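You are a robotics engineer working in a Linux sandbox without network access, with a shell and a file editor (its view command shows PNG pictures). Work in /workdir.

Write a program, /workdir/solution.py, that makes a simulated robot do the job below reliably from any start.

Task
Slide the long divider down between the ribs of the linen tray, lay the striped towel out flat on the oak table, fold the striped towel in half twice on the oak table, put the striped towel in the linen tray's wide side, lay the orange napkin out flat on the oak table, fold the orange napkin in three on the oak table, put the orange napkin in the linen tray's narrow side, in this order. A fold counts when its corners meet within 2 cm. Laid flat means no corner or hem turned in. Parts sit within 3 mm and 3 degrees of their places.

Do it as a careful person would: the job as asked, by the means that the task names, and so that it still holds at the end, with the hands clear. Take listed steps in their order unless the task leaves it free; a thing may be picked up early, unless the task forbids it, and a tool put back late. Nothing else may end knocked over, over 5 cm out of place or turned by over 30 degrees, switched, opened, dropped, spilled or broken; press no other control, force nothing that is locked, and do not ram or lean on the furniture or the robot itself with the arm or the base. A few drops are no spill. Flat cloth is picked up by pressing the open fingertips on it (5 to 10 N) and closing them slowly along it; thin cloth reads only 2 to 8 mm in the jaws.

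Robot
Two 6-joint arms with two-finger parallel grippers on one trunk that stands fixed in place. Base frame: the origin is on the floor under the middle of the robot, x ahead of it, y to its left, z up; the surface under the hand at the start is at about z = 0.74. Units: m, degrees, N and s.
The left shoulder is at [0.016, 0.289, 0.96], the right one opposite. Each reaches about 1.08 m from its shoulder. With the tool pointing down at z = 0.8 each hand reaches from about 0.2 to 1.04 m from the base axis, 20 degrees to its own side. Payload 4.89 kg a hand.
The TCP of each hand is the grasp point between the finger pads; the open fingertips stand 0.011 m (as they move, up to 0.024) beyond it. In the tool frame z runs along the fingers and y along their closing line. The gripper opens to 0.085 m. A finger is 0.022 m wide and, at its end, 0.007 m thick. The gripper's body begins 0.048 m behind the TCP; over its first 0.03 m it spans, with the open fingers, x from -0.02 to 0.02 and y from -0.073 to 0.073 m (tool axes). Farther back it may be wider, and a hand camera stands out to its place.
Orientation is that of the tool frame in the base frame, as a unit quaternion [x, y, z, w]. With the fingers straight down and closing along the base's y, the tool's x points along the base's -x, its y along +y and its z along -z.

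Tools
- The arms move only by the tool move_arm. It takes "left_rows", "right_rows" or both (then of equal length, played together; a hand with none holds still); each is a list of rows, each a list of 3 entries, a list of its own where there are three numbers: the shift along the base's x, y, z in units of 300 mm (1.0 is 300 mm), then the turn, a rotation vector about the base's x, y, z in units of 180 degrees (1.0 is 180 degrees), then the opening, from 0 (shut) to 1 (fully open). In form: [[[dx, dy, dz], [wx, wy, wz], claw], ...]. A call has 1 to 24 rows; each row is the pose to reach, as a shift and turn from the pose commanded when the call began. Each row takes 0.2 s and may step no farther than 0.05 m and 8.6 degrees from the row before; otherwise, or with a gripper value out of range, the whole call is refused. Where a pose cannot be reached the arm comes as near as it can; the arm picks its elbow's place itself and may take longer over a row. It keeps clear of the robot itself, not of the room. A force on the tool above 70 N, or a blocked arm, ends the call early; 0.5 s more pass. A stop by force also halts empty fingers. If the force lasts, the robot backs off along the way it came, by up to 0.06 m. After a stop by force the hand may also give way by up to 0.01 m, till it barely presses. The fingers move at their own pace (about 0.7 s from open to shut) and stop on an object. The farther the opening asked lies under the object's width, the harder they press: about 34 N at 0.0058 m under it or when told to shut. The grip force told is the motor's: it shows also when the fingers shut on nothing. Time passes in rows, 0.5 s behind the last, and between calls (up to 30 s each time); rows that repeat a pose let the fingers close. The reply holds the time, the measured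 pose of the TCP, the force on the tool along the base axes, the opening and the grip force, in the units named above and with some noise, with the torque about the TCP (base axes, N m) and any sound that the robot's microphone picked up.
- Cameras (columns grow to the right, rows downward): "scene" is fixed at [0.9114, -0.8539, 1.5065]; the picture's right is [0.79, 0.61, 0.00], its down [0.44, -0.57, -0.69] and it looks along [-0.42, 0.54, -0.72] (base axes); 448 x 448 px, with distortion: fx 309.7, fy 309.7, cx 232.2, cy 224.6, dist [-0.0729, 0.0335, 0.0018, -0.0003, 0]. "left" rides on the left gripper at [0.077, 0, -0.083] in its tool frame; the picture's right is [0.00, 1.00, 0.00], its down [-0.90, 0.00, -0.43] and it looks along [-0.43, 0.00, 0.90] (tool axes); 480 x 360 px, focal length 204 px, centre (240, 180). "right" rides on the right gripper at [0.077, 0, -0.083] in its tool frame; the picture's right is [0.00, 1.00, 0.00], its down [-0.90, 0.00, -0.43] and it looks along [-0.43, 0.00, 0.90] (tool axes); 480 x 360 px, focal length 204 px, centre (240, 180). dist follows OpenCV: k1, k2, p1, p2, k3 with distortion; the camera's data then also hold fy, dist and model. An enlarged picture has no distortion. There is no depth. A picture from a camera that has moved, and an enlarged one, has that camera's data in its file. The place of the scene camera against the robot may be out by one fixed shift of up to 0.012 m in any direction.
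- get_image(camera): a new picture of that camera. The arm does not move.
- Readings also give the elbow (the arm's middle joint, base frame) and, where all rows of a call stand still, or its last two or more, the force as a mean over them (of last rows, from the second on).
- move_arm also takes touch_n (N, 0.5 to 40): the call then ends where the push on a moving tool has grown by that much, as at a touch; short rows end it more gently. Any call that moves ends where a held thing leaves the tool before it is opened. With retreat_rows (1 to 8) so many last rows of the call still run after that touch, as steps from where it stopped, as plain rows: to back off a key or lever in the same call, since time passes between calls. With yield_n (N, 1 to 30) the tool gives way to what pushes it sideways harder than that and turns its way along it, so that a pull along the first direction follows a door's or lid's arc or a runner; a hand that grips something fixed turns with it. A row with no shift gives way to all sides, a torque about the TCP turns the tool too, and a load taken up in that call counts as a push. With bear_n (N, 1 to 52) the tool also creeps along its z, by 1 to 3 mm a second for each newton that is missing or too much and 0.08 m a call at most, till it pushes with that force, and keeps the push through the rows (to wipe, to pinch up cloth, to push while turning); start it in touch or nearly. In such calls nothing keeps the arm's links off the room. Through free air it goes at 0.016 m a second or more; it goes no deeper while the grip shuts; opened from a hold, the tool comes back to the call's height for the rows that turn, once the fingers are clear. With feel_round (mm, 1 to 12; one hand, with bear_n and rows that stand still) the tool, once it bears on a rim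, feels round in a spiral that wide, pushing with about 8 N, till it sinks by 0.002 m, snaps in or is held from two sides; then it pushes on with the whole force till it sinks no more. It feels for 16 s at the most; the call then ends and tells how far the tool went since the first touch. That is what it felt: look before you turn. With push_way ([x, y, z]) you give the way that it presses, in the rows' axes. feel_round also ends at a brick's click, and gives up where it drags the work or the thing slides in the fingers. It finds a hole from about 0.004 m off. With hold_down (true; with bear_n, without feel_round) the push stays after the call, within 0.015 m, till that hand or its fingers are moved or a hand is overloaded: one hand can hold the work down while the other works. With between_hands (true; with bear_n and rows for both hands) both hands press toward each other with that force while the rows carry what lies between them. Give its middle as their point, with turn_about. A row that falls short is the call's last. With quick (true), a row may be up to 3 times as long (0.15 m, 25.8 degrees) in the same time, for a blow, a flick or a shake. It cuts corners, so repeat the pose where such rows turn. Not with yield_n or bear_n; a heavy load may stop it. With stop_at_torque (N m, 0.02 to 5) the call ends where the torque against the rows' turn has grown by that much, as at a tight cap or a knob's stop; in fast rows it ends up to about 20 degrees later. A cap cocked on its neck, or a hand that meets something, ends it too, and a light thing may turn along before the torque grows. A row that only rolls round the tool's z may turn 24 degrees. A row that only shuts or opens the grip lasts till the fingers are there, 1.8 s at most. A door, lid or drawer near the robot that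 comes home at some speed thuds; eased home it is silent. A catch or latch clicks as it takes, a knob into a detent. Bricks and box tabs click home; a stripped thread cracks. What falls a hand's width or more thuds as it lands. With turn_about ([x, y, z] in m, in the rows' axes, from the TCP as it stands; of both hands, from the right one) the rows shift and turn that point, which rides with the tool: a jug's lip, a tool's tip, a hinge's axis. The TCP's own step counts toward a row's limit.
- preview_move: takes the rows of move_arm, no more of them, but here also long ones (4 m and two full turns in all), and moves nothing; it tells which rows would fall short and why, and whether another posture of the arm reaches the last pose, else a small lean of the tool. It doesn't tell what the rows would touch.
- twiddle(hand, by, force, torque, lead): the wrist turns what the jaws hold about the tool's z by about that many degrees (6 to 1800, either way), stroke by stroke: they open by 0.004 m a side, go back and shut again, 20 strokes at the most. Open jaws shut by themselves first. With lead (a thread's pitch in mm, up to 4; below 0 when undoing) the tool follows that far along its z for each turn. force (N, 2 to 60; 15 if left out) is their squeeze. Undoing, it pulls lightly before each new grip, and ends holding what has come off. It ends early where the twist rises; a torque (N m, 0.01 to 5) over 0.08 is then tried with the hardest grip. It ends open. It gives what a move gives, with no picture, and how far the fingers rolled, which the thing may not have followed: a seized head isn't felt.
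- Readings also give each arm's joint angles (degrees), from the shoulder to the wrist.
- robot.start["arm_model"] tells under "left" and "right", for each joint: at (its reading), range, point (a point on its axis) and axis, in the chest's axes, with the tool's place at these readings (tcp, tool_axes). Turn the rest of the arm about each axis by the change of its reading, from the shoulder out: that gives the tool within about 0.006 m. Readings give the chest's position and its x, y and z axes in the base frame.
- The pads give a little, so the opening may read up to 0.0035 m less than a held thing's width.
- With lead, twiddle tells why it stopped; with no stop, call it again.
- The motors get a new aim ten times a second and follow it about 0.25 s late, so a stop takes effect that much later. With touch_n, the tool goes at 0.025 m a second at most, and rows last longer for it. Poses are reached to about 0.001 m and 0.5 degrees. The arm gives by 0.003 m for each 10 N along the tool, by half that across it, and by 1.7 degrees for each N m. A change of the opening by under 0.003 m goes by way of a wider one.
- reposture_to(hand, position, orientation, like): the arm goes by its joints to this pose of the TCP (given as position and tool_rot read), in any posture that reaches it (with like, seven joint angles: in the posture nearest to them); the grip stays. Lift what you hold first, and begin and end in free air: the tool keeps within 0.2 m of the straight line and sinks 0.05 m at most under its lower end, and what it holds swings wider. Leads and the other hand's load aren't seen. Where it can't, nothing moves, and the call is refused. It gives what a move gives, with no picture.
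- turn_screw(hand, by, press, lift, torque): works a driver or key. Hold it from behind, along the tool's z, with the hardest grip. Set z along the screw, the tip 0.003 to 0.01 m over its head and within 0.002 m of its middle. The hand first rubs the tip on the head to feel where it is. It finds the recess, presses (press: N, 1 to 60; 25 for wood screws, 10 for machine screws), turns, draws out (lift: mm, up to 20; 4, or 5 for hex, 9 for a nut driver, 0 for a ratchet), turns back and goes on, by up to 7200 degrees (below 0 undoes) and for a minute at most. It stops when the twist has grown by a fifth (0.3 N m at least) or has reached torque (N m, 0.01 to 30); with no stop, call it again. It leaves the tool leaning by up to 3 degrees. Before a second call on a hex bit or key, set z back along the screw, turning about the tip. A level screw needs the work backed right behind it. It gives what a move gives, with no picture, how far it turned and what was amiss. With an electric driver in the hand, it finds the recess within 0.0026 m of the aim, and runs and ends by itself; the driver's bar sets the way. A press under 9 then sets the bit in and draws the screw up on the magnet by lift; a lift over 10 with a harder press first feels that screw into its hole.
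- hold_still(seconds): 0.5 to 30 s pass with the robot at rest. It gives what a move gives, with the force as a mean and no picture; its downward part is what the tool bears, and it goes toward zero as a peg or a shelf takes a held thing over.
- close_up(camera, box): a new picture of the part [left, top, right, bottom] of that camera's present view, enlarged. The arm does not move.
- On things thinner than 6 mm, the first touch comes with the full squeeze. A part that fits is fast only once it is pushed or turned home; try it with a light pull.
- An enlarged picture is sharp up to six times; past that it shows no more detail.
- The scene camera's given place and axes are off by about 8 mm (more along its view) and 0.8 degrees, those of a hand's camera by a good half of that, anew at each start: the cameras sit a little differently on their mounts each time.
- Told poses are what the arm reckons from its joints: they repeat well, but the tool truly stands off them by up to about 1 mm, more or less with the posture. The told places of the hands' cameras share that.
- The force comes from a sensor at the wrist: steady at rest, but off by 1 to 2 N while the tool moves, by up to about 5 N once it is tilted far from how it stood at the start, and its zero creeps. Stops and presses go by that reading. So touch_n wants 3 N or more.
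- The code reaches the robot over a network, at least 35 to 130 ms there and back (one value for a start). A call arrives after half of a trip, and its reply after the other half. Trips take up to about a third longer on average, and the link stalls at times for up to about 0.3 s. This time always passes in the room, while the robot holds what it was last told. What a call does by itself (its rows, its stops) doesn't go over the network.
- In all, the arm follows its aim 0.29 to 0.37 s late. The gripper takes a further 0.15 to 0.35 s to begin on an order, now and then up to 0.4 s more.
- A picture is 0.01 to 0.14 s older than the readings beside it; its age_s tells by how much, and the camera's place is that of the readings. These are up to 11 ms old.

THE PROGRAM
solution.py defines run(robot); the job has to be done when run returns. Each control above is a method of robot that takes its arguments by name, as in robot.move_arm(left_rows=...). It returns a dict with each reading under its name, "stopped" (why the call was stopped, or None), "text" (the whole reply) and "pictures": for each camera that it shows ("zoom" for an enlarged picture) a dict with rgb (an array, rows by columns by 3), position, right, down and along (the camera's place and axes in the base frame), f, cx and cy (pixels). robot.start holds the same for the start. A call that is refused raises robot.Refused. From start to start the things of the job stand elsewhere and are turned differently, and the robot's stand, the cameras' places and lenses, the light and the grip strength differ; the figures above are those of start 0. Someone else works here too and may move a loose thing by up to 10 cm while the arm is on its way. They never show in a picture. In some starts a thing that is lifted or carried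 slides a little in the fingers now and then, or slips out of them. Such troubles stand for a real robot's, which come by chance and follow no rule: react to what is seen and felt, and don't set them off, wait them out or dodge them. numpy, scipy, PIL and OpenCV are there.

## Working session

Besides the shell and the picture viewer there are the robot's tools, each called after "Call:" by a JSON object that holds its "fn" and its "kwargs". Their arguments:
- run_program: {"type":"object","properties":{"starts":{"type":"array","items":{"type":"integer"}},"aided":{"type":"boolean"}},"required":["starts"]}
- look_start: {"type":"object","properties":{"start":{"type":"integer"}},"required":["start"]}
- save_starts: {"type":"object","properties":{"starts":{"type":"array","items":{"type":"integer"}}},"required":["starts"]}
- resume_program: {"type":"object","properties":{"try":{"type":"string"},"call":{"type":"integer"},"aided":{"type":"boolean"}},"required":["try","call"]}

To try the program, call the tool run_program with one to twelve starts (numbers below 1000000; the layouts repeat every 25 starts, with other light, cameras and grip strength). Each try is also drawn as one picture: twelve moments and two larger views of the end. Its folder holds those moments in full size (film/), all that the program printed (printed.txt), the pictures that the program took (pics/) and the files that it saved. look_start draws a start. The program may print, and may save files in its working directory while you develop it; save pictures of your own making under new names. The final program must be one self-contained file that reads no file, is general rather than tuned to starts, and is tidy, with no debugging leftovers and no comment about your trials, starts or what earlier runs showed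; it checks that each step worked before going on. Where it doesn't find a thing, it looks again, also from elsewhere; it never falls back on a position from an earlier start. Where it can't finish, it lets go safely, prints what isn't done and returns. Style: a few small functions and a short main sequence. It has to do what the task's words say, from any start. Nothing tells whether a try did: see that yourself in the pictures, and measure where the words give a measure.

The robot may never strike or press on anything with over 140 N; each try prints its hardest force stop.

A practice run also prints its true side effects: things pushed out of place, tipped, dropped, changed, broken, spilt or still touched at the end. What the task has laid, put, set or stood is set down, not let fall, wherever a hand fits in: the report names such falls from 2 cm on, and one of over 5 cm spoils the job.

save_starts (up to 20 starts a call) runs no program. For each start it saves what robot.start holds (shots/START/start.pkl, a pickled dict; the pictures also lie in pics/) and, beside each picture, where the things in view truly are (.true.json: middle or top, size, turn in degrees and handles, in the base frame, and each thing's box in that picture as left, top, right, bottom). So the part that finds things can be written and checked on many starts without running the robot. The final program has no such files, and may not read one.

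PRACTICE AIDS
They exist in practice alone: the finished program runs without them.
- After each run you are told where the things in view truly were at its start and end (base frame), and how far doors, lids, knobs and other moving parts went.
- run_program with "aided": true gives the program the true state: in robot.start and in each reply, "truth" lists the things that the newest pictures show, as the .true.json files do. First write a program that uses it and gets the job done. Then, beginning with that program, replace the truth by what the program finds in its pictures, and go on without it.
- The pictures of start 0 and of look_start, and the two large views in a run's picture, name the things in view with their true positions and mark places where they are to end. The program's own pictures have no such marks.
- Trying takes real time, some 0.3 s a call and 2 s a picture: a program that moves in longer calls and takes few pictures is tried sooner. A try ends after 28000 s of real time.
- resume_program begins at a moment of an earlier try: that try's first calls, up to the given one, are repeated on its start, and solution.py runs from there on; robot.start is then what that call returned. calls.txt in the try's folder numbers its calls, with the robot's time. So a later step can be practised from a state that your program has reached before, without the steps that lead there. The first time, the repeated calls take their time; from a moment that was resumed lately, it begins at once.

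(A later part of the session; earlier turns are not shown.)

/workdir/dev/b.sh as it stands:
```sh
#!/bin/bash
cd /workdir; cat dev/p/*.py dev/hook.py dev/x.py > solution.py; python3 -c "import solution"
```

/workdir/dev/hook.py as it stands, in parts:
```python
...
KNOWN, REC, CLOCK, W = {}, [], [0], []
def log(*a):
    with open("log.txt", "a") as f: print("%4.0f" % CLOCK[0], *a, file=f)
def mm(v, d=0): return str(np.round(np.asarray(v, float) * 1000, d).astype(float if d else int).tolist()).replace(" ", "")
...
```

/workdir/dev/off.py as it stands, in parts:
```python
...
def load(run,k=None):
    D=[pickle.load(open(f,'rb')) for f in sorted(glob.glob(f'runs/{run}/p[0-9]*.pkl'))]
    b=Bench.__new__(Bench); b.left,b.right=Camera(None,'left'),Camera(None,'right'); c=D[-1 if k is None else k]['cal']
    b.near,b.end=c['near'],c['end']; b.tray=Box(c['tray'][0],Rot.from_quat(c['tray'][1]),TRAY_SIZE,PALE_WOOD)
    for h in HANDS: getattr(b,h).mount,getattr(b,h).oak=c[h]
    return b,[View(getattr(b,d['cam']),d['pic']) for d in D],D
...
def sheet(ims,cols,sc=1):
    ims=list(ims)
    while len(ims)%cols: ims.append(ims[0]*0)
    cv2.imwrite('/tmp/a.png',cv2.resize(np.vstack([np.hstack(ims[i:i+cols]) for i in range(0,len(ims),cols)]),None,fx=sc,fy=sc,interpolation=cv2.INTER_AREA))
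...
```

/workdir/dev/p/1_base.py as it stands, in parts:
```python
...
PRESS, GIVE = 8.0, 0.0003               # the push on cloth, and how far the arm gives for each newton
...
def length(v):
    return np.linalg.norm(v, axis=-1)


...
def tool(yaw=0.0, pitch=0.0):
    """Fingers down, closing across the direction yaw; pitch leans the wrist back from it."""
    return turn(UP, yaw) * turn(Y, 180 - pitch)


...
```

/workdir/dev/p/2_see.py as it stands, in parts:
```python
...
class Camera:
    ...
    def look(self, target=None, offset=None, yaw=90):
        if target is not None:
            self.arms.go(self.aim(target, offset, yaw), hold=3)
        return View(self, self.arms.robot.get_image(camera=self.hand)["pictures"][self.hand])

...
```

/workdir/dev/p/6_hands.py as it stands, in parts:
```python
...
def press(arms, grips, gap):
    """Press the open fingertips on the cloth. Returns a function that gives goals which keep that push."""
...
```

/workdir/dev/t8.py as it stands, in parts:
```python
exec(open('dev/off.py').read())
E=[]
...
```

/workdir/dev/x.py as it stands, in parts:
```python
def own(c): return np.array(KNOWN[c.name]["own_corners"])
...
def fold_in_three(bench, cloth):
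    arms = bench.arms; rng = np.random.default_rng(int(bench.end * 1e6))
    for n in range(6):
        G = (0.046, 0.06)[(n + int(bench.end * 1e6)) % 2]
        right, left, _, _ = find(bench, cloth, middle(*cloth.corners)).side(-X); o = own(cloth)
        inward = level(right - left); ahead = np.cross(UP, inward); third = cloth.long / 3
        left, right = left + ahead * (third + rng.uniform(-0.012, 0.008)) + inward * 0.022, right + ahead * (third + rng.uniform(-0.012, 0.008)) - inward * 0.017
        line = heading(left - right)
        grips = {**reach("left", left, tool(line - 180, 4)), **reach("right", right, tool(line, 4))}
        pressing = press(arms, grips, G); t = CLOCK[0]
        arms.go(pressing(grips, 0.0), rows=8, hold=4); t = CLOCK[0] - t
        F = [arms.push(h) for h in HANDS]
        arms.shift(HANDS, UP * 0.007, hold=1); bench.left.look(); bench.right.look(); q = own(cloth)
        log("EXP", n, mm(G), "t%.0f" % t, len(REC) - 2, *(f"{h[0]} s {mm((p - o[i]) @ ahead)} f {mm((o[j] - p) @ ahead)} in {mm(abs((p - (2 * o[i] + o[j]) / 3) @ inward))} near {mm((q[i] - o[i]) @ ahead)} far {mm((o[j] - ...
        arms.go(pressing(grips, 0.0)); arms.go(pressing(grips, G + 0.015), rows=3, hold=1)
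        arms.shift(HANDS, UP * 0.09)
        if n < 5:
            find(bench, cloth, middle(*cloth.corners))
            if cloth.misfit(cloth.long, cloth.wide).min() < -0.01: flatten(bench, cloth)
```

Call:
{"fn": "run_program", "kwargs": {"starts": [29,4,26,27,31,32,34,40], "aided": true}}

```text
start 29: the program ran to its end; ended at 530 s after 304 calls; force stops 0; side effects: none; picture: runs/066_start29/film.png
truly, at the start (base frame, m): linen tray middle [0.746, 0.24, 0.762], turned -91.0 degrees; long divider middle [0.794, 0.512, 0.777], turned 10.0 degrees; striped towel middle [0.931, -0.379, 0.745], its own corners [[0.862, -0.232, 0.741], [0.838, -0.513, 0.741], [1.039, -0.526, 0.741], [1.032, -0.24, 0.741]], 48% lying open; oak table top [0.73, 0.07, 0.74], turned -90.0 degrees; linen tray's wide side top [0.747, 0.311, 0.745], turned -91.0 degrees; orange napkin middle [0.899, -0.093, 0.744], its own corners [[0.763, -0.097, 0.741], [1.018, -0.153, 0.741], [1.043, -0.026, 0.741], [0.78, -0.009, 0.741]], 52% lying open; linen tray's narrow side top [0.745, 0.139, 0.745], turned -91.0 degrees
truly, at the end (base frame, m): linen tray middle [0.746, 0.24, 0.762], turned -91.0 degrees; long divider middle [0.794, 0.512, 0.777], turned 10.0 degrees; striped towel middle [0.913, -0.385, 0.745], its own corners [[0.754, -0.267, 0.741], [0.845, -0.526, 0.741], [1.039, -0.525, 0.741], [1.032, -0.24, 0.741]], 55% lying open; oak table top [0.73, 0.07, 0.74], turned -90.0 degrees; linen tray's wide side top [0.747, 0.311, 0.745], turned -91.0 degrees; orange napkin middle [0.515, -0.147, 0.743], its own corners [[0.388, -0.004, 0.741], [0.384, -0.269, 0.741], [0.625, -0.292, 0.741], [0.636, -0.019, 0.741]], 90% lying open; linen tray's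 narrow side top [0.745, 0.139, 0.745], turned -91.0 degrees
The job is done.

start 4: the program ran to its end; ended at 503 s after 296 calls; force stops 0; side effects: none; picture: runs/066_start4/film.png
truly, at the start (base frame, m): linen tray middle [0.746, 0.24, 0.762], turned -91.0 degrees; long divider middle [0.795, 0.512, 0.777], turned 10.0 degrees; striped towel middle [0.93, -0.379, 0.745], its own corners [[0.862, -0.232, 0.741], [0.837, -0.514, 0.741], [1.039, -0.526, 0.741], [1.032, -0.241, 0.741]], 48% lying open; oak table top [0.73, 0.07, 0.74], turned -90.0 degrees; linen tray's wide side top [0.747, 0.311, 0.745], turned -91.0 degrees; orange napkin middle [0.899, -0.093, 0.744], its own corners [[0.763, -0.097, 0.741], [1.018, -0.153, 0.741], [1.043, -0.027, 0.741], [0.78, -0.009, 0.741]], 52% lying open; linen tray's narrow side top [0.745, 0.139, 0.745], turned -91.0 degrees
truly, at the end (base frame, m): linen tray middle [0.746, 0.24, 0.762], turned -91.0 degrees; long divider middle [0.795, 0.512, 0.777], turned 10.0 degrees; striped towel middle [0.928, -0.38, 0.746], its own corners [[0.803, -0.248, 0.741], [0.837, -0.514, 0.741], [1.039, -0.526, 0.741], [1.032, -0.241, 0.741]], 49% lying open; oak table top [0.73, 0.07, 0.74], turned -90.0 degrees; linen tray's wide side top [0.747, 0.311, 0.745], turned -91.0 degrees; orange napkin middle [0.517, -0.136, 0.742], its own corners [[0.404, 0.015, 0.741], [0.371, -0.257, 0.741], [0.644, -0.278, 0.741], [0.635, -0.004, 0.741]], 96% lying open; linen tray's narrow side top [0.745, 0.139, 0.745], turned -91.0 degrees
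The job is done.

start 26: the program ran to its end; ended at 535 s after 299 calls; force stops 0; side effects: none; picture: runs/066_start26/film.png
truly, at the start (base frame, m): linen tray middle [0.653, 0.242, 0.762], turned -90.0 degrees; long divider middle [0.712, 0.519, 0.777], turned 11.0 degrees; striped towel middle [0.779, -0.384, 0.745], its own corners [[0.71, -0.237, 0.741], [0.686, -0.52, 0.741], [0.887, -0.532, 0.741], [0.881, -0.245, 0.741]], 48% lying open; oak table top [0.63, 0.07, 0.74], turned -90.0 degrees; linen tray's wide side top [0.653, 0.313, 0.745], turned -90.0 degrees; orange napkin middle [0.841, -0.096, 0.744], its own corners [[0.729, -0.174, 0.741], [0.974, -0.082, 0.741], [0.927, 0.037, 0.741], [0.696, -0.088, 0.741]], 53% lying open; linen tray's narrow side top [0.654, 0.141, 0.745], turned -90.0 degrees
truly, at the end (base frame, m): linen tray middle [0.653, 0.242, 0.762], turned -90.0 degrees; long divider middle [0.712, 0.519, 0.777], turned 11.0 degrees; striped towel middle [0.775, -0.386, 0.746], its own corners [[0.648, -0.277, 0.744], [0.692, -0.522, 0.741], [0.887, -0.532, 0.741], [0.881, -0.245, 0.741]], 51% lying open; oak table top [0.63, 0.07, 0.74], turned -90.0 degrees; linen tray's wide side top [0.653, 0.313, 0.745], turned -90.0 degrees; orange napkin middle [0.515, -0.141, 0.742], its own corners [[0.386, -0.006, 0.741], [0.388, -0.271, 0.741], [0.624, -0.283, 0.741], [0.634, -0.008, 0.741]], 90% lying open; linen tray's narrow side top [0.654, 0.141, 0.745], turned -90.0 degrees
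The job is done.

start 27: the program ran to its end; ended at 501 s after 266 calls; force stops 0; side effects: none; picture: runs/066_start27/film.png
truly, at the start (base frame, m): linen tray middle [0.662, 0.382, 0.762], turned -88.0 degrees; long divider middle [0.684, 0.641, 0.777], turned 2.0 degrees; striped towel middle [0.83, -0.22, 0.745], its own corners [[0.747, -0.079, 0.741], [0.749, -0.364, 0.741], [0.952, -0.356, 0.741], [0.918, -0.072, 0.741]], 48% lying open; oak table top [0.63, 0.22, 0.74], turned -90.0 degrees; linen tray's wide side top [0.66, 0.453, 0.745], turned -88.0 degrees; orange napkin middle [0.849, 0.046, 0.744], its own corners [[0.712, 0.045, 0.741], [0.965, -0.018, 0.741], [0.994, 0.108, 0.741], [0.734, 0.134, 0.741]], 52% lying open; linen tray's narrow side top [0.665, 0.281, 0.745], turned -88.0 degrees; divider stand middle [0.684, 0.641, 0.755], turned 2.0 degrees
truly, at the end (base frame, m): linen tray middle [0.662, 0.382, 0.762], turned -88.0 degrees; long divider middle [0.684, 0.641, 0.777], turned 2.0 degrees; striped towel middle [0.828, -0.221, 0.745], its own corners [[0.727, -0.086, 0.741], [0.75, -0.365, 0.741], [0.952, -0.356, 0.741], [0.918, -0.072, 0.741]], 49% lying open; oak table top [0.63, 0.22, 0.74], turned -90.0 degrees; linen tray's wide side top [0.66, 0.453, 0.745], turned -88.0 degrees; orange napkin middle [0.521, 0.008, 0.743], its own corners [[0.395, 0.15, 0.741], [0.39, -0.113, 0.741], [0.636, -0.134, 0.741], [0.635, 0.141, 0.741]], 88% lying open; linen tray's narrow side top [0.665, 0.281, 0.745], turned -88.0 degrees
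The job is done.

start 31: the program ran to its end; ended at 476 s after 277 calls; force stops 0; side effects: none; picture: runs/066_start31/film.png
truly, at the start (base frame, m): linen tray middle [0.73, 0.33, 0.762], turned -86.0 degrees; long divider middle [0.768, 0.616, 0.777], turned -11.0 degrees; striped towel middle [0.824, -0.284, 0.745], its own corners [[0.755, -0.138, 0.741], [0.735, -0.422, 0.741], [0.937, -0.428, 0.741], [0.922, -0.143, 0.741]], 49% lying open; oak table top [0.68, 0.17, 0.74], turned -90.0 degrees; linen tray's wide side top [0.725, 0.401, 0.745], turned -86.0 degrees; orange napkin middle [0.839, -0.003, 0.744], its own corners [[0.724, -0.08, 0.741], [0.972, 0.007, 0.741], [0.927, 0.129, 0.741], [0.694, 0.008, 0.741]], 52% lying open; linen tray's narrow side top [0.737, 0.229, 0.745], turned -86.0 degrees
truly, at the end (base frame, m): linen tray middle [0.73, 0.33, 0.762], turned -86.0 degrees; long divider middle [0.768, 0.616, 0.777], turned -11.0 degrees; striped towel middle [0.822, -0.285, 0.744], its own corners [[0.754, -0.139, 0.741], [0.735, -0.423, 0.741], [0.937, -0.428, 0.741], [0.922, -0.143, 0.741]], 50% lying open; oak table top [0.68, 0.17, 0.74], turned -90.0 degrees; linen tray's wide side top [0.725, 0.401, 0.745], turned -86.0 degrees; orange napkin middle [0.523, -0.047, 0.743], its own corners [[0.408, 0.104, 0.741], [0.401, -0.165, 0.741], [0.612, -0.197, 0.741], [0.642, 0.077, 0.741]], 83% lying open; linen tray's narrow side top [0.737, 0.229, 0.745], turned -86.0 degrees
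The job is done.

start 32: the program ran to its end; ended at 464 s after 280 calls; force stops 0; side effects: none; picture: runs/066_start32/film.png
truly, at the start (base frame, m): linen tray middle [0.711, 0.226, 0.762], turned -96.0 degrees; long divider middle [0.727, 0.478, 0.777], turned 3.0 degrees; striped towel middle [0.834, -0.368, 0.745], its own corners [[0.759, -0.225, 0.741], [0.748, -0.507, 0.741], [0.95, -0.51, 0.741], [0.929, -0.224, 0.741]], 48% lying open; oak table top [0.68, 0.07, 0.74], turned -90.0 degrees; linen tray's wide side top [0.719, 0.296, 0.745], turned -96.0 degrees; orange napkin middle [0.842, -0.115, 0.744], its own corners [[0.716, -0.165, 0.741], [0.973, -0.13, 0.741], [0.955, -0.004, 0.741], [0.702, -0.075, 0.741]], 52% lying open; linen tray's narrow side top [0.7, 0.125, 0.745], turned -96.0 degrees; divider stand middle [0.727, 0.478, 0.755], turned 3.0 degrees
truly, at the end (base frame, m): linen tray middle [0.711, 0.226, 0.762], turned -96.0 degrees; long divider middle [0.727, 0.478, 0.777], turned 3.0 degrees; striped towel middle [0.829, -0.37, 0.746], its own corners [[0.691, -0.252, 0.741], [0.753, -0.509, 0.741], [0.95, -0.51, 0.741], [0.929, -0.224, 0.741]], 50% lying open; oak table top [0.68, 0.07, 0.74], turned -90.0 degrees; linen tray's wide side top [0.719, 0.296, 0.745], turned -96.0 degrees; orange napkin middle [0.52, -0.145, 0.743], its own corners [[0.394, 0.001, 0.741], [0.385, -0.267, 0.741], [0.623, -0.295, 0.741], [0.652, -0.024, 0.741]], 91% lying open; linen tray's narrow side top [0.7, 0.125, 0.745], turned -96.0 degrees
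The job is done.

start 34: the program ran to its end; ended at 445 s after 252 calls; force stops 0; side effects: none; picture: runs/066_start34/film.png
truly, at the start (base frame, m): linen tray middle [0.712, 0.381, 0.762], turned -92.0 degrees; long divider middle [0.732, 0.618, 0.777], turned 0.0 degrees; striped towel middle [0.886, -0.227, 0.745], its own corners [[0.815, -0.082, 0.741], [0.799, -0.367, 0.741], [1.001, -0.37, 0.741], [0.983, -0.084, 0.741]], 49% lying open; oak table top [0.68, 0.22, 0.74], turned -90.0 degrees; linen tray's wide side top [0.715, 0.451, 0.745], turned -92.0 degrees; orange napkin middle [0.83, 0.066, 0.747], its own corners [[0.714, -0.011, 0.742], [0.962, 0.057, 0.741], [0.935, 0.179, 0.741], [0.689, 0.086, 0.741]], 46% lying open; linen tray's narrow side top [0.708, 0.28, 0.745], turned -92.0 degrees
truly, at the end (base frame, m): linen tray middle [0.712, 0.381, 0.762], turned -92.0 degrees; long divider middle [0.732, 0.618, 0.777], turned 0.0 degrees; striped towel middle [0.885, -0.227, 0.744], its own corners [[0.818, -0.081, 0.741], [0.799, -0.368, 0.741], [1.001, -0.37, 0.741], [0.983, -0.084, 0.741]], 50% lying open; oak table top [0.68, 0.22, 0.74], turned -90.0 degrees; linen tray's wide side top [0.715, 0.451, 0.745], turned -92.0 degrees; orange napkin middle [0.527, 0.011, 0.743], its own corners [[0.441, 0.159, 0.741], [0.385, -0.109, 0.741], [0.643, -0.133, 0.741], [0.652, 0.142, 0.741]], 92% lying open; linen tray's narrow side top [0.708, 0.28, 0.745], turned -92.0 degrees
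The job is done.

start 40: the program ran to its end; ended at 479 s after 293 calls; force stops 0; side effects: none; picture: runs/066_start40/film.png
truly, at the start (base frame, m): linen tray middle [0.715, 0.288, 0.762], turned -93.0 degrees; long divider middle [0.733, 0.567, 0.777], turned 6.0 degrees; striped towel middle [0.849, -0.331, 0.745], its own corners [[0.78, -0.185, 0.741], [0.757, -0.467, 0.741], [0.959, -0.478, 0.741], [0.95, -0.192, 0.741]], 49% lying open; oak table top [0.68, 0.12, 0.74], turned -90.0 degrees; linen tray's wide side top [0.718, 0.359, 0.745], turned -93.0 degrees; orange napkin middle [0.835, -0.08, 0.744], its own corners [[0.707, -0.131, 0.741], [0.967, -0.097, 0.741], [0.949, 0.03, 0.741], [0.695, -0.039, 0.741]], 52% lying open; linen tray's narrow side top [0.71, 0.187, 0.745], turned -93.0 degrees; divider stand middle [0.733, 0.567, 0.755], turned 6.0 degrees
truly, at the end (base frame, m): linen tray middle [0.715, 0.288, 0.762], turned -93.0 degrees; long divider middle [0.733, 0.567, 0.777], turned 6.0 degrees; striped towel middle [0.831, -0.337, 0.745], its own corners [[0.674, -0.219, 0.741], [0.764, -0.481, 0.741], [0.958, -0.478, 0.741], [0.95, -0.192, 0.741]], 56% lying open; oak table top [0.68, 0.12, 0.74], turned -90.0 degrees; linen tray's wide side top [0.718, 0.359, 0.745], turned -93.0 degrees; orange napkin middle [0.522, -0.094, 0.742], its own corners [[0.406, 0.054, 0.741], [0.381, -0.209, 0.741], [0.641, -0.238, 0.741], [0.643, 0.037, 0.741]], 93% lying open; linen tray's narrow side top [0.71, 0.187, 0.745], turned -93.0 degrees
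The job is done.
```

```bash
cd /workdir; for d in runs/066*; do echo $d; grep -E "EXP|EXC|Error|PRINT|see.*pull_in" $d/log.txt | sed 's/see.*pull_in.*/reflatten/; s/EXP //'; done
```

```text
runs/066_start26
 123 reflatten
 158 0 46 t10 35 l s 86 f 184 in 19 near 38 far 17 w 2.0 F 7.6 r s 96 f 168 in 21 near 15 far 23 w 2.0 F 6.2
 196 reflatten
 233 1 60 t10 41 l s 90 f 180 in 18 near 25 far 30 w 2.4 F 10.5 r s 95 f 173 in 20 near 28 far 34 w 3.1 F 12.0
 276 reflatten
 309 2 46 t10 47 l s 90 f 181 in 21 near 24 far 18 w 2.4 F 9.2 r s 85 f 190 in 19 near 18 far 20 w 2.0 F 4.8
 350 reflatten
 380 3 60 t5 53 l s 97 f 172 in 23 near 27 far 21 w 12.2 F 9.6 r s 87 f 188 in 19 near 24 far 33 w 2.0 F 8.8
 417 reflatten
 455 4 46 t11 59 l s 95 f 177 in 24 near 29 far 18 w 2.0 F 13.3 r s 100 f 174 in 21 near 14 far 20 w 2.0 F -5.4
 496 reflatten
 530 5 60 t5 65 l s 94 f 175 in 20 near 31 far 27 w 2.0 F 14.0 r s 95 f 179 in 21 near 41 far 35 w 3.1 F 12.5
 534 PRINT The job is done.
runs/066_start27
 118 reflatten
 156 0 46 t11 35 l s 93 f 177 in 21 near 28 far 13 w 2.0 F 16.3 r s 97 f 182 in 20 near 12 far 26 w 2.0 F 8.4
 188 1 60 t10 39 l s 88 f 177 in 21 near 47 far 30 w 2.0 F 4.3 r s 98 f 174 in 18 near 30 far 22 w 2.0 F 12.3
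 231 reflatten
 266 2 46 t10 45 l s 94 f 176 in 23 near 56 far 19 w 2.0 F 9.9 r s 85 f 193 in 20 near 15 far 21 w 2.0 F 12.2
 309 reflatten
 345 3 60 t10 51 l s 82 f 187 in 23 near 43 far 25 w 2.0 F 13.7 r s 87 f 191 in 22 near 4 far 41 w 2.0 F 23.6
 387 reflatten
 420 4 46 t9 57 l s 102 f 169 in 21 near 25 far 21 w 2.0 F 9.6 r s 87 f 190 in 20 near 17 far 20 w 2.0 F 11.6
 461 reflatten
 496 5 60 t10 63 l s 86 f 184 in 23 near 38 far 25 w 7.9 F 26.4 r s 98 f 182 in 20 near 28 far 27 w 2.3 F 5.5
 501 PRINT The job is done.
runs/066_start29
 117 reflatten
 155 0 60 t11 35 l s 99 f 171 in 22 near 32 far 26 w 2.4 F 13.0 r s 101 f 178 in 20 near 33 far 37 w 2.4 F 7.3
 194 reflatten
 232 1 46 t11 41 l s 99 f 172 in 23 near 15 far 28 w 1.9 F 11.4 r s 91 f 185 in 22 near 25 far 16 w 1.9 F 11.0
 270 reflatten
 305 2 60 t7 47 l s 86 f 183 in 23 near 46 far 24 w 1.6 F 6.0 r s 83 f 193 in 22 near 18 far 45 w 4.3 F 2.5
 346 reflatten
 378 3 46 t5 53 l s 88 f 181 in 22 near 41 far 18 w 1.9 F 11.1 r s 100 f 177 in 21 near 15 far 20 w 1.9 F 8.5
 416 reflatten
 454 4 60 t11 59 l s 85 f 184 in 22 near 37 far 22 w 2.4 F 10.2 r s 89 f 188 in 22 near 22 far 36 w 1.9 F 27.4
 493 reflatten
 526 5 46 t5 65 l s 88 f 181 in 22 near 24 far 16 w 1.9 F 10.3 r s 88 f 189 in 21 near 20 far 49 w 1.9 F 4.0
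 530 PRINT The job is done.
runs/066_start31
 112 reflatten
 144 0 46 t9 35 l s 83 f 187 in 20 near 18 far 22 w 1.9 F 8.7 r s 89 f 189 in 20 near 22 far 18 w 1.9 F 9.2
 176 1 60 t9 39 l s 77 f 190 in 21 near 54 far 24 w 2.9 F 13.0 r s 87 f 188 in 21 near 19 far 31 w 2.6 F 11.3
 216 reflatten
 249 2 46 t9 45 l s 83 f 185 in 22 near 17 far 17 w 1.9 F 9.5 r s 92 f 185 in 22 near 25 far 36 w 1.9 F 9.3
 288 reflatten
 322 3 60 t10 51 l s 84 f 185 in 21 near 21 far 20 w 2.6 F 6.4 r s 83 f 197 in 20 near 29 far 34 w 2.6 F 12.2
 363 reflatten
 393 4 46 t6 57 l s 80 f 192 in 21 near 26 far 34 w 1.9 F 9.8 r s 91 f 187 in 21 near 22 far 37 w 1.9 F 8.6
 434 reflatten
 471 5 60 t11 63 l s 88 f 183 in 22 near 42 far 25 w 1.9 F 10.4 r s 94 f 186 in 19 near 25 far 52 w 2.6 F 6.2
 476 PRINT The job is done.
runs/066_start32
 107 reflatten
 143 0 60 t11 35 l s 86 f 184 in 17 near 21 far 19 w 1.9 F 11.3 r s 101 f 179 in 20 near 33 far 25 w 1.9 F 29.0
 166 1 46 t5 39 l s 80 f 185 in 17 near 14 far 18 w 1.9 F 8.7 r s 102 f 172 in 22 near 17 far 22 w 1.9 F 9.1
 204 reflatten
 235 2 60 t7 45 l s 92 f 179 in 20 near 30 far 27 w 1.9 F 11.6 r s 91 f 188 in 25 near 24 far 41 w 1.9 F 8.7
 277 reflatten
 312 3 46 t8 51 l s 82 f 192 in 17 near 12 far 26 w 1.9 F 11.0 r s 90 f 187 in 22 near 21 far 37 w 1.9 F 22.4
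 354 reflatten
 386 4 60 t6 57 l s 87 f 186 in 18 near 39 far 28 w 1.9 F 7.0 r s 101 f 176 in 23 near 38 far 47 w 1.9 F 8.5
 426 reflatten
 460 5 46 t9 63 l s 93 f 175 in 19 near 25 far 10 w 1.9 F 10.2 r s 89 f 187 in 22 near 19 far 52 w 1.9 F 10.7
 464 PRINT The job is done.
runs/066_start34
 114 reflatten
 151 0 60 t12 35 l s 83 f 187 in 22 near 17 far 22 w 2.4 F 23.3 r s 86 f 193 in 17 near 21 far 19 w 2.0 F 18.4
 182 1 46 t11 39 l s 92 f 174 in 20 near 26 far 10 w 2.0 F 10.1 r s 98 f 167 in 18 near 13 far 10 w 2.0 F 11.8
 209 2 60 t7 43 l s 86 f 177 in 24 near 24 far 15 w 2.0 F 10.1 r s 84 f 191 in 16 near 26 far 39 w 1.6 F 17.3
 256 reflatten
 291 3 46 t10 49 l s 79 f 193 in 22 near 25 far 25 w 4.4 F 12.7 r s 83 f 194 in 20 near 16 far 22 w 2.0 F 7.7
 330 reflatten
 370 4 60 t10 55 l s 93 f 182 in 22 near 50 far 30 w 2.0 F 10.6 r s 97 f 182 in 21 near 29 far 49 w 2.0 F 11.6
 408 reflatten
 441 5 46 t8 61 l s 98 f 174 in 23 near 72 far 23 w 1.6 F 10.0 r s 88 f 190 in 18 near 19 far 20 w 2.0 F 9.2
 445 PRINT The job is done.
runs/066_start4
 110 reflatten
 149 0 60 t15 35 l s 93 f 176 in 23 near 60 far 25 w 2.4 F 11.3 r s 97 f 183 in 16 near 28 far 50 w 2.4 F 4.4
 185 reflatten
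 217 1 46 t9 41 l s 81 f 188 in 23 near 17 far 20 w 2.0 F 10.2 r s 88 f 188 in 21 near 21 far 41 w 2.0 F 5.2
 253 reflatten
 282 2 60 t6 47 l s 95 f 173 in 24 near 29 far 17 w 2.0 F 8.4 r s 80 f 198 in 18 near 30 far 34 w 2.0 F 19.2
 324 reflatten
 354 3 46 t7 53 l s 101 f 166 in 24 near 33 far 23 w 2.0 F 16.8 r s 80 f 200 in 17 near 15 far 26 w 2.0 F 0.5
 391 reflatten
 424 4 60 t5 59 l s 89 f 180 in 24 near 47 far 24 w 1.6 F 12.4 r s 93 f 186 in 17 near 24 far 43 w 2.4 F 32.4
 462 reflatten
 499 5 46 t13 65 l s 99 f 171 in 21 near 71 far 29 w 2.0 F 17.0 r s 88 f 189 in 17 near 17 far 19 w 2.0 F 2.9
 503 PRINT The job is done.
runs/066_start40
 104 reflatten
 133 0 46 t6 35 l s 93 f 177 in 22 near 33 far 26 w 0.0 F 8.4 r s 96 f 182 in 18 near 13 far 23 w 2.1 F 4.1
 172 reflatten
 206 1 60 t10 41 l s 90 f 178 in 25 near 37 far 24 w 2.1 F 15.2 r s 80 f 199 in 17 near 30 far 62 w 5.1 F 12.9
 245 reflatten
 272 2 46 t5 47 l s 89 f 183 in 22 near 23 far 17 w 2.1 F 8.8 r s 98 f 177 in 19 near 16 far 20 w 2.1 F 23.6
 310 reflatten
 340 3 60 t6 53 l s 82 f 188 in 22 near 40 far 26 w 2.1 F 14.6 r s 82 f 194 in 20 near 32 far 46 w 2.5 F 24.8
 378 reflatten
 406 4 46 t5 59 l s 82 f 189 in 24 near 14 far 22 w 2.1 F 7.8 r s 100 f 178 in 18 near 17 far 20 w 2.1 F 15.1
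 442 reflatten
 475 5 60 t8 65 l s 79 f 192 in 26 near 67 far 24 w 2.5 F 8.1 r s 92 f 185 in 20 near 25 far 28 w 2.5 F 2.1
 479 PRINT The job is done.
```

```bash
cd /workdir && cat > /tmp/h.py <<'E'
exec(open('dev/off.py').read())
ims=[]
for a in sys.argv[2:]:
    s,k=a.split(':')
    for j in (0,1):
        p=pickle.load(open(f'runs/{sys.argv[1]}_start{s}/p{int(k)+j:03d}.pkl','rb'))['pic']
        im=np.ascontiguousarray(p['rgb'][60:300,:,::-1]); cv2.putText(im,a,(3,14),0,.5,(255,255,255),1); ims.append(im)
sheet(ims,4)
E
python3 /tmp/h.py 066 4:35 34:61 27:45 40:35 31:35 29:65 32:39 26:35
```

```text
(no output)
```

View /tmp/a.png

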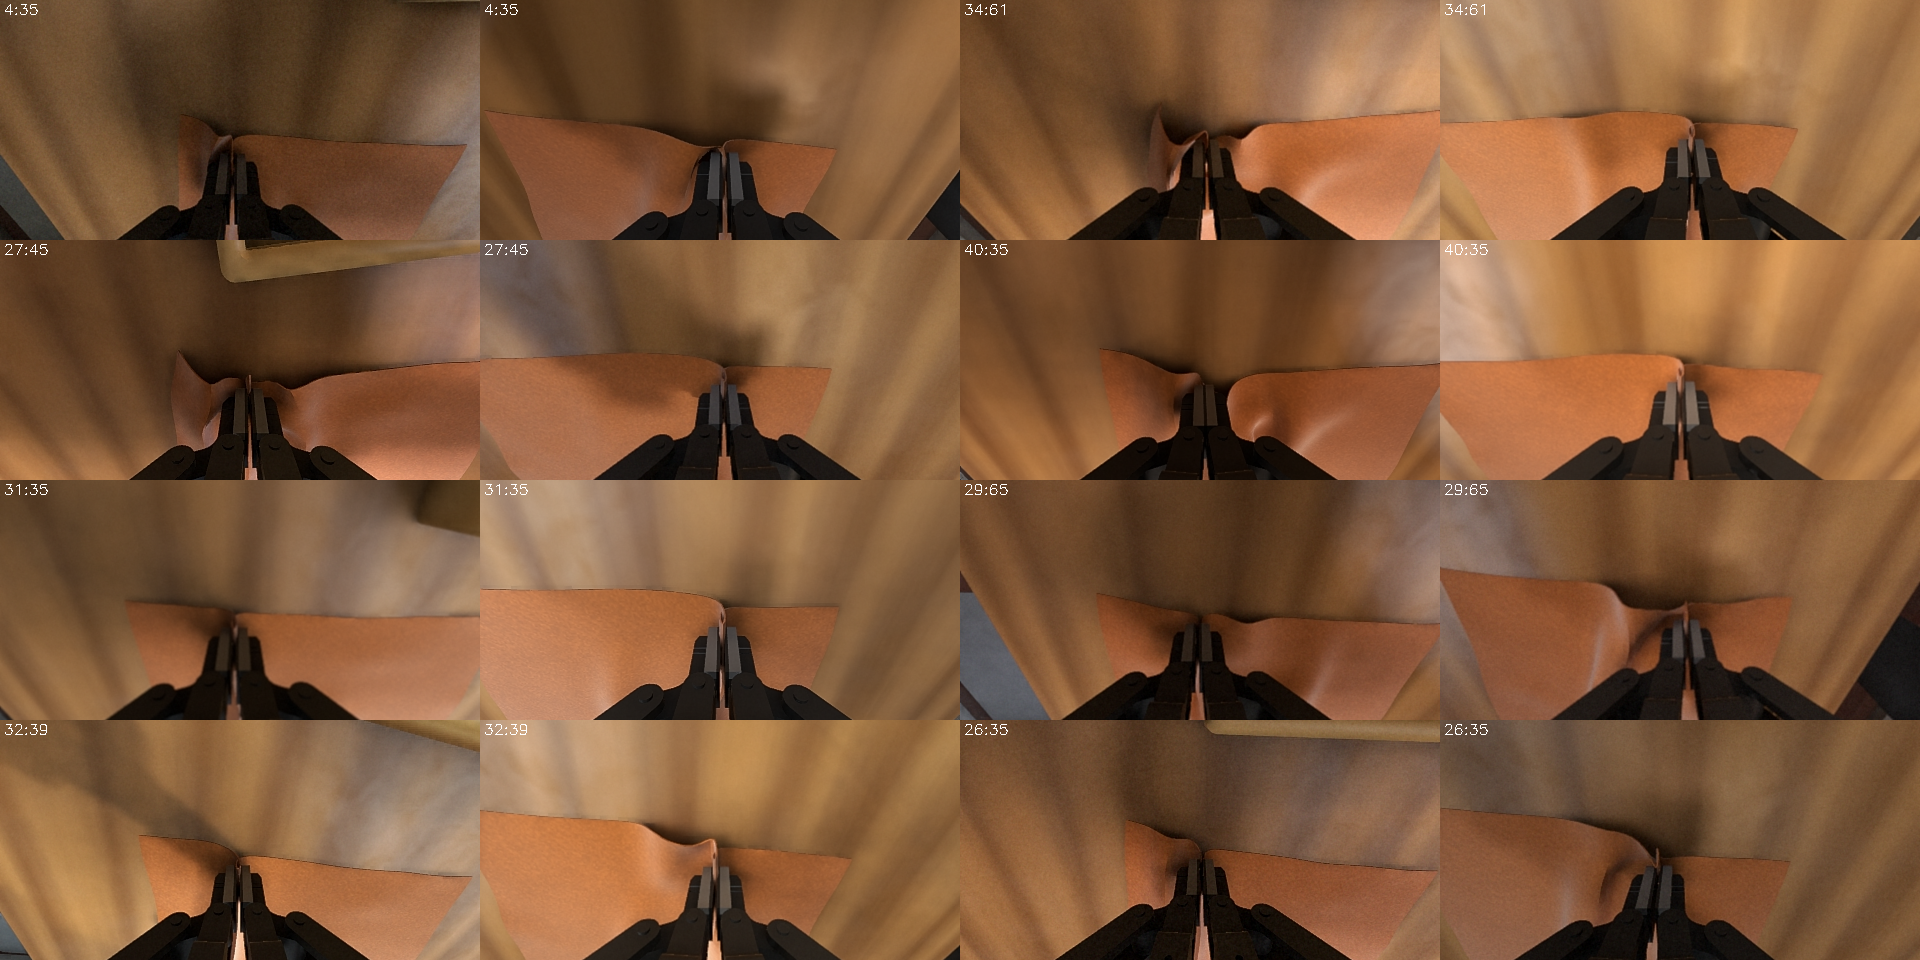

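```bash
cd /workdir && python3 - <<'E'
s=open('dev/x.py').read()
s=s.replace("for n in range(6):","global PRESS\n    for n in range(4):").replace("if n < 5","if n < 3")
s=s.replace("G = (0.046, 0.06)[(n + int(bench.end * 1e6)) % 2]","G = 0.046; tag, PRESS, rows, pitch = (('B', 4.5, 8, 4), ('C', 8, 1, 4), ('D', 4.5, 1, 4), ('E', 8, 3, 0))[(n + int(bench.end * 1e6)) % 4]")
s=s.replace("rng.uniform(-0.012, 0.008)","-0.005").replace("line - 180, 4)","line - 180, pitch)").replace("tool(line, 4)","tool(line, pitch)")
s=s.replace("pressing = press(arms, grips, G); t = CLOCK[0]","pressing = press(arms, grips, G); PRESS = 8; bench.left.look(); pre = mm(length(own(cloth) - o).max()); t = CLOCK[0]")
s=s.replace("rows=8, hold=4); t","rows=rows, hold=1); t").replace('log("EXP", n, mm(G),','log("EXP", tag, n, "pre", pre,')
open('dev/x.py','w').write(s)
E
bash dev/b.sh
```

```text
(no output)
```

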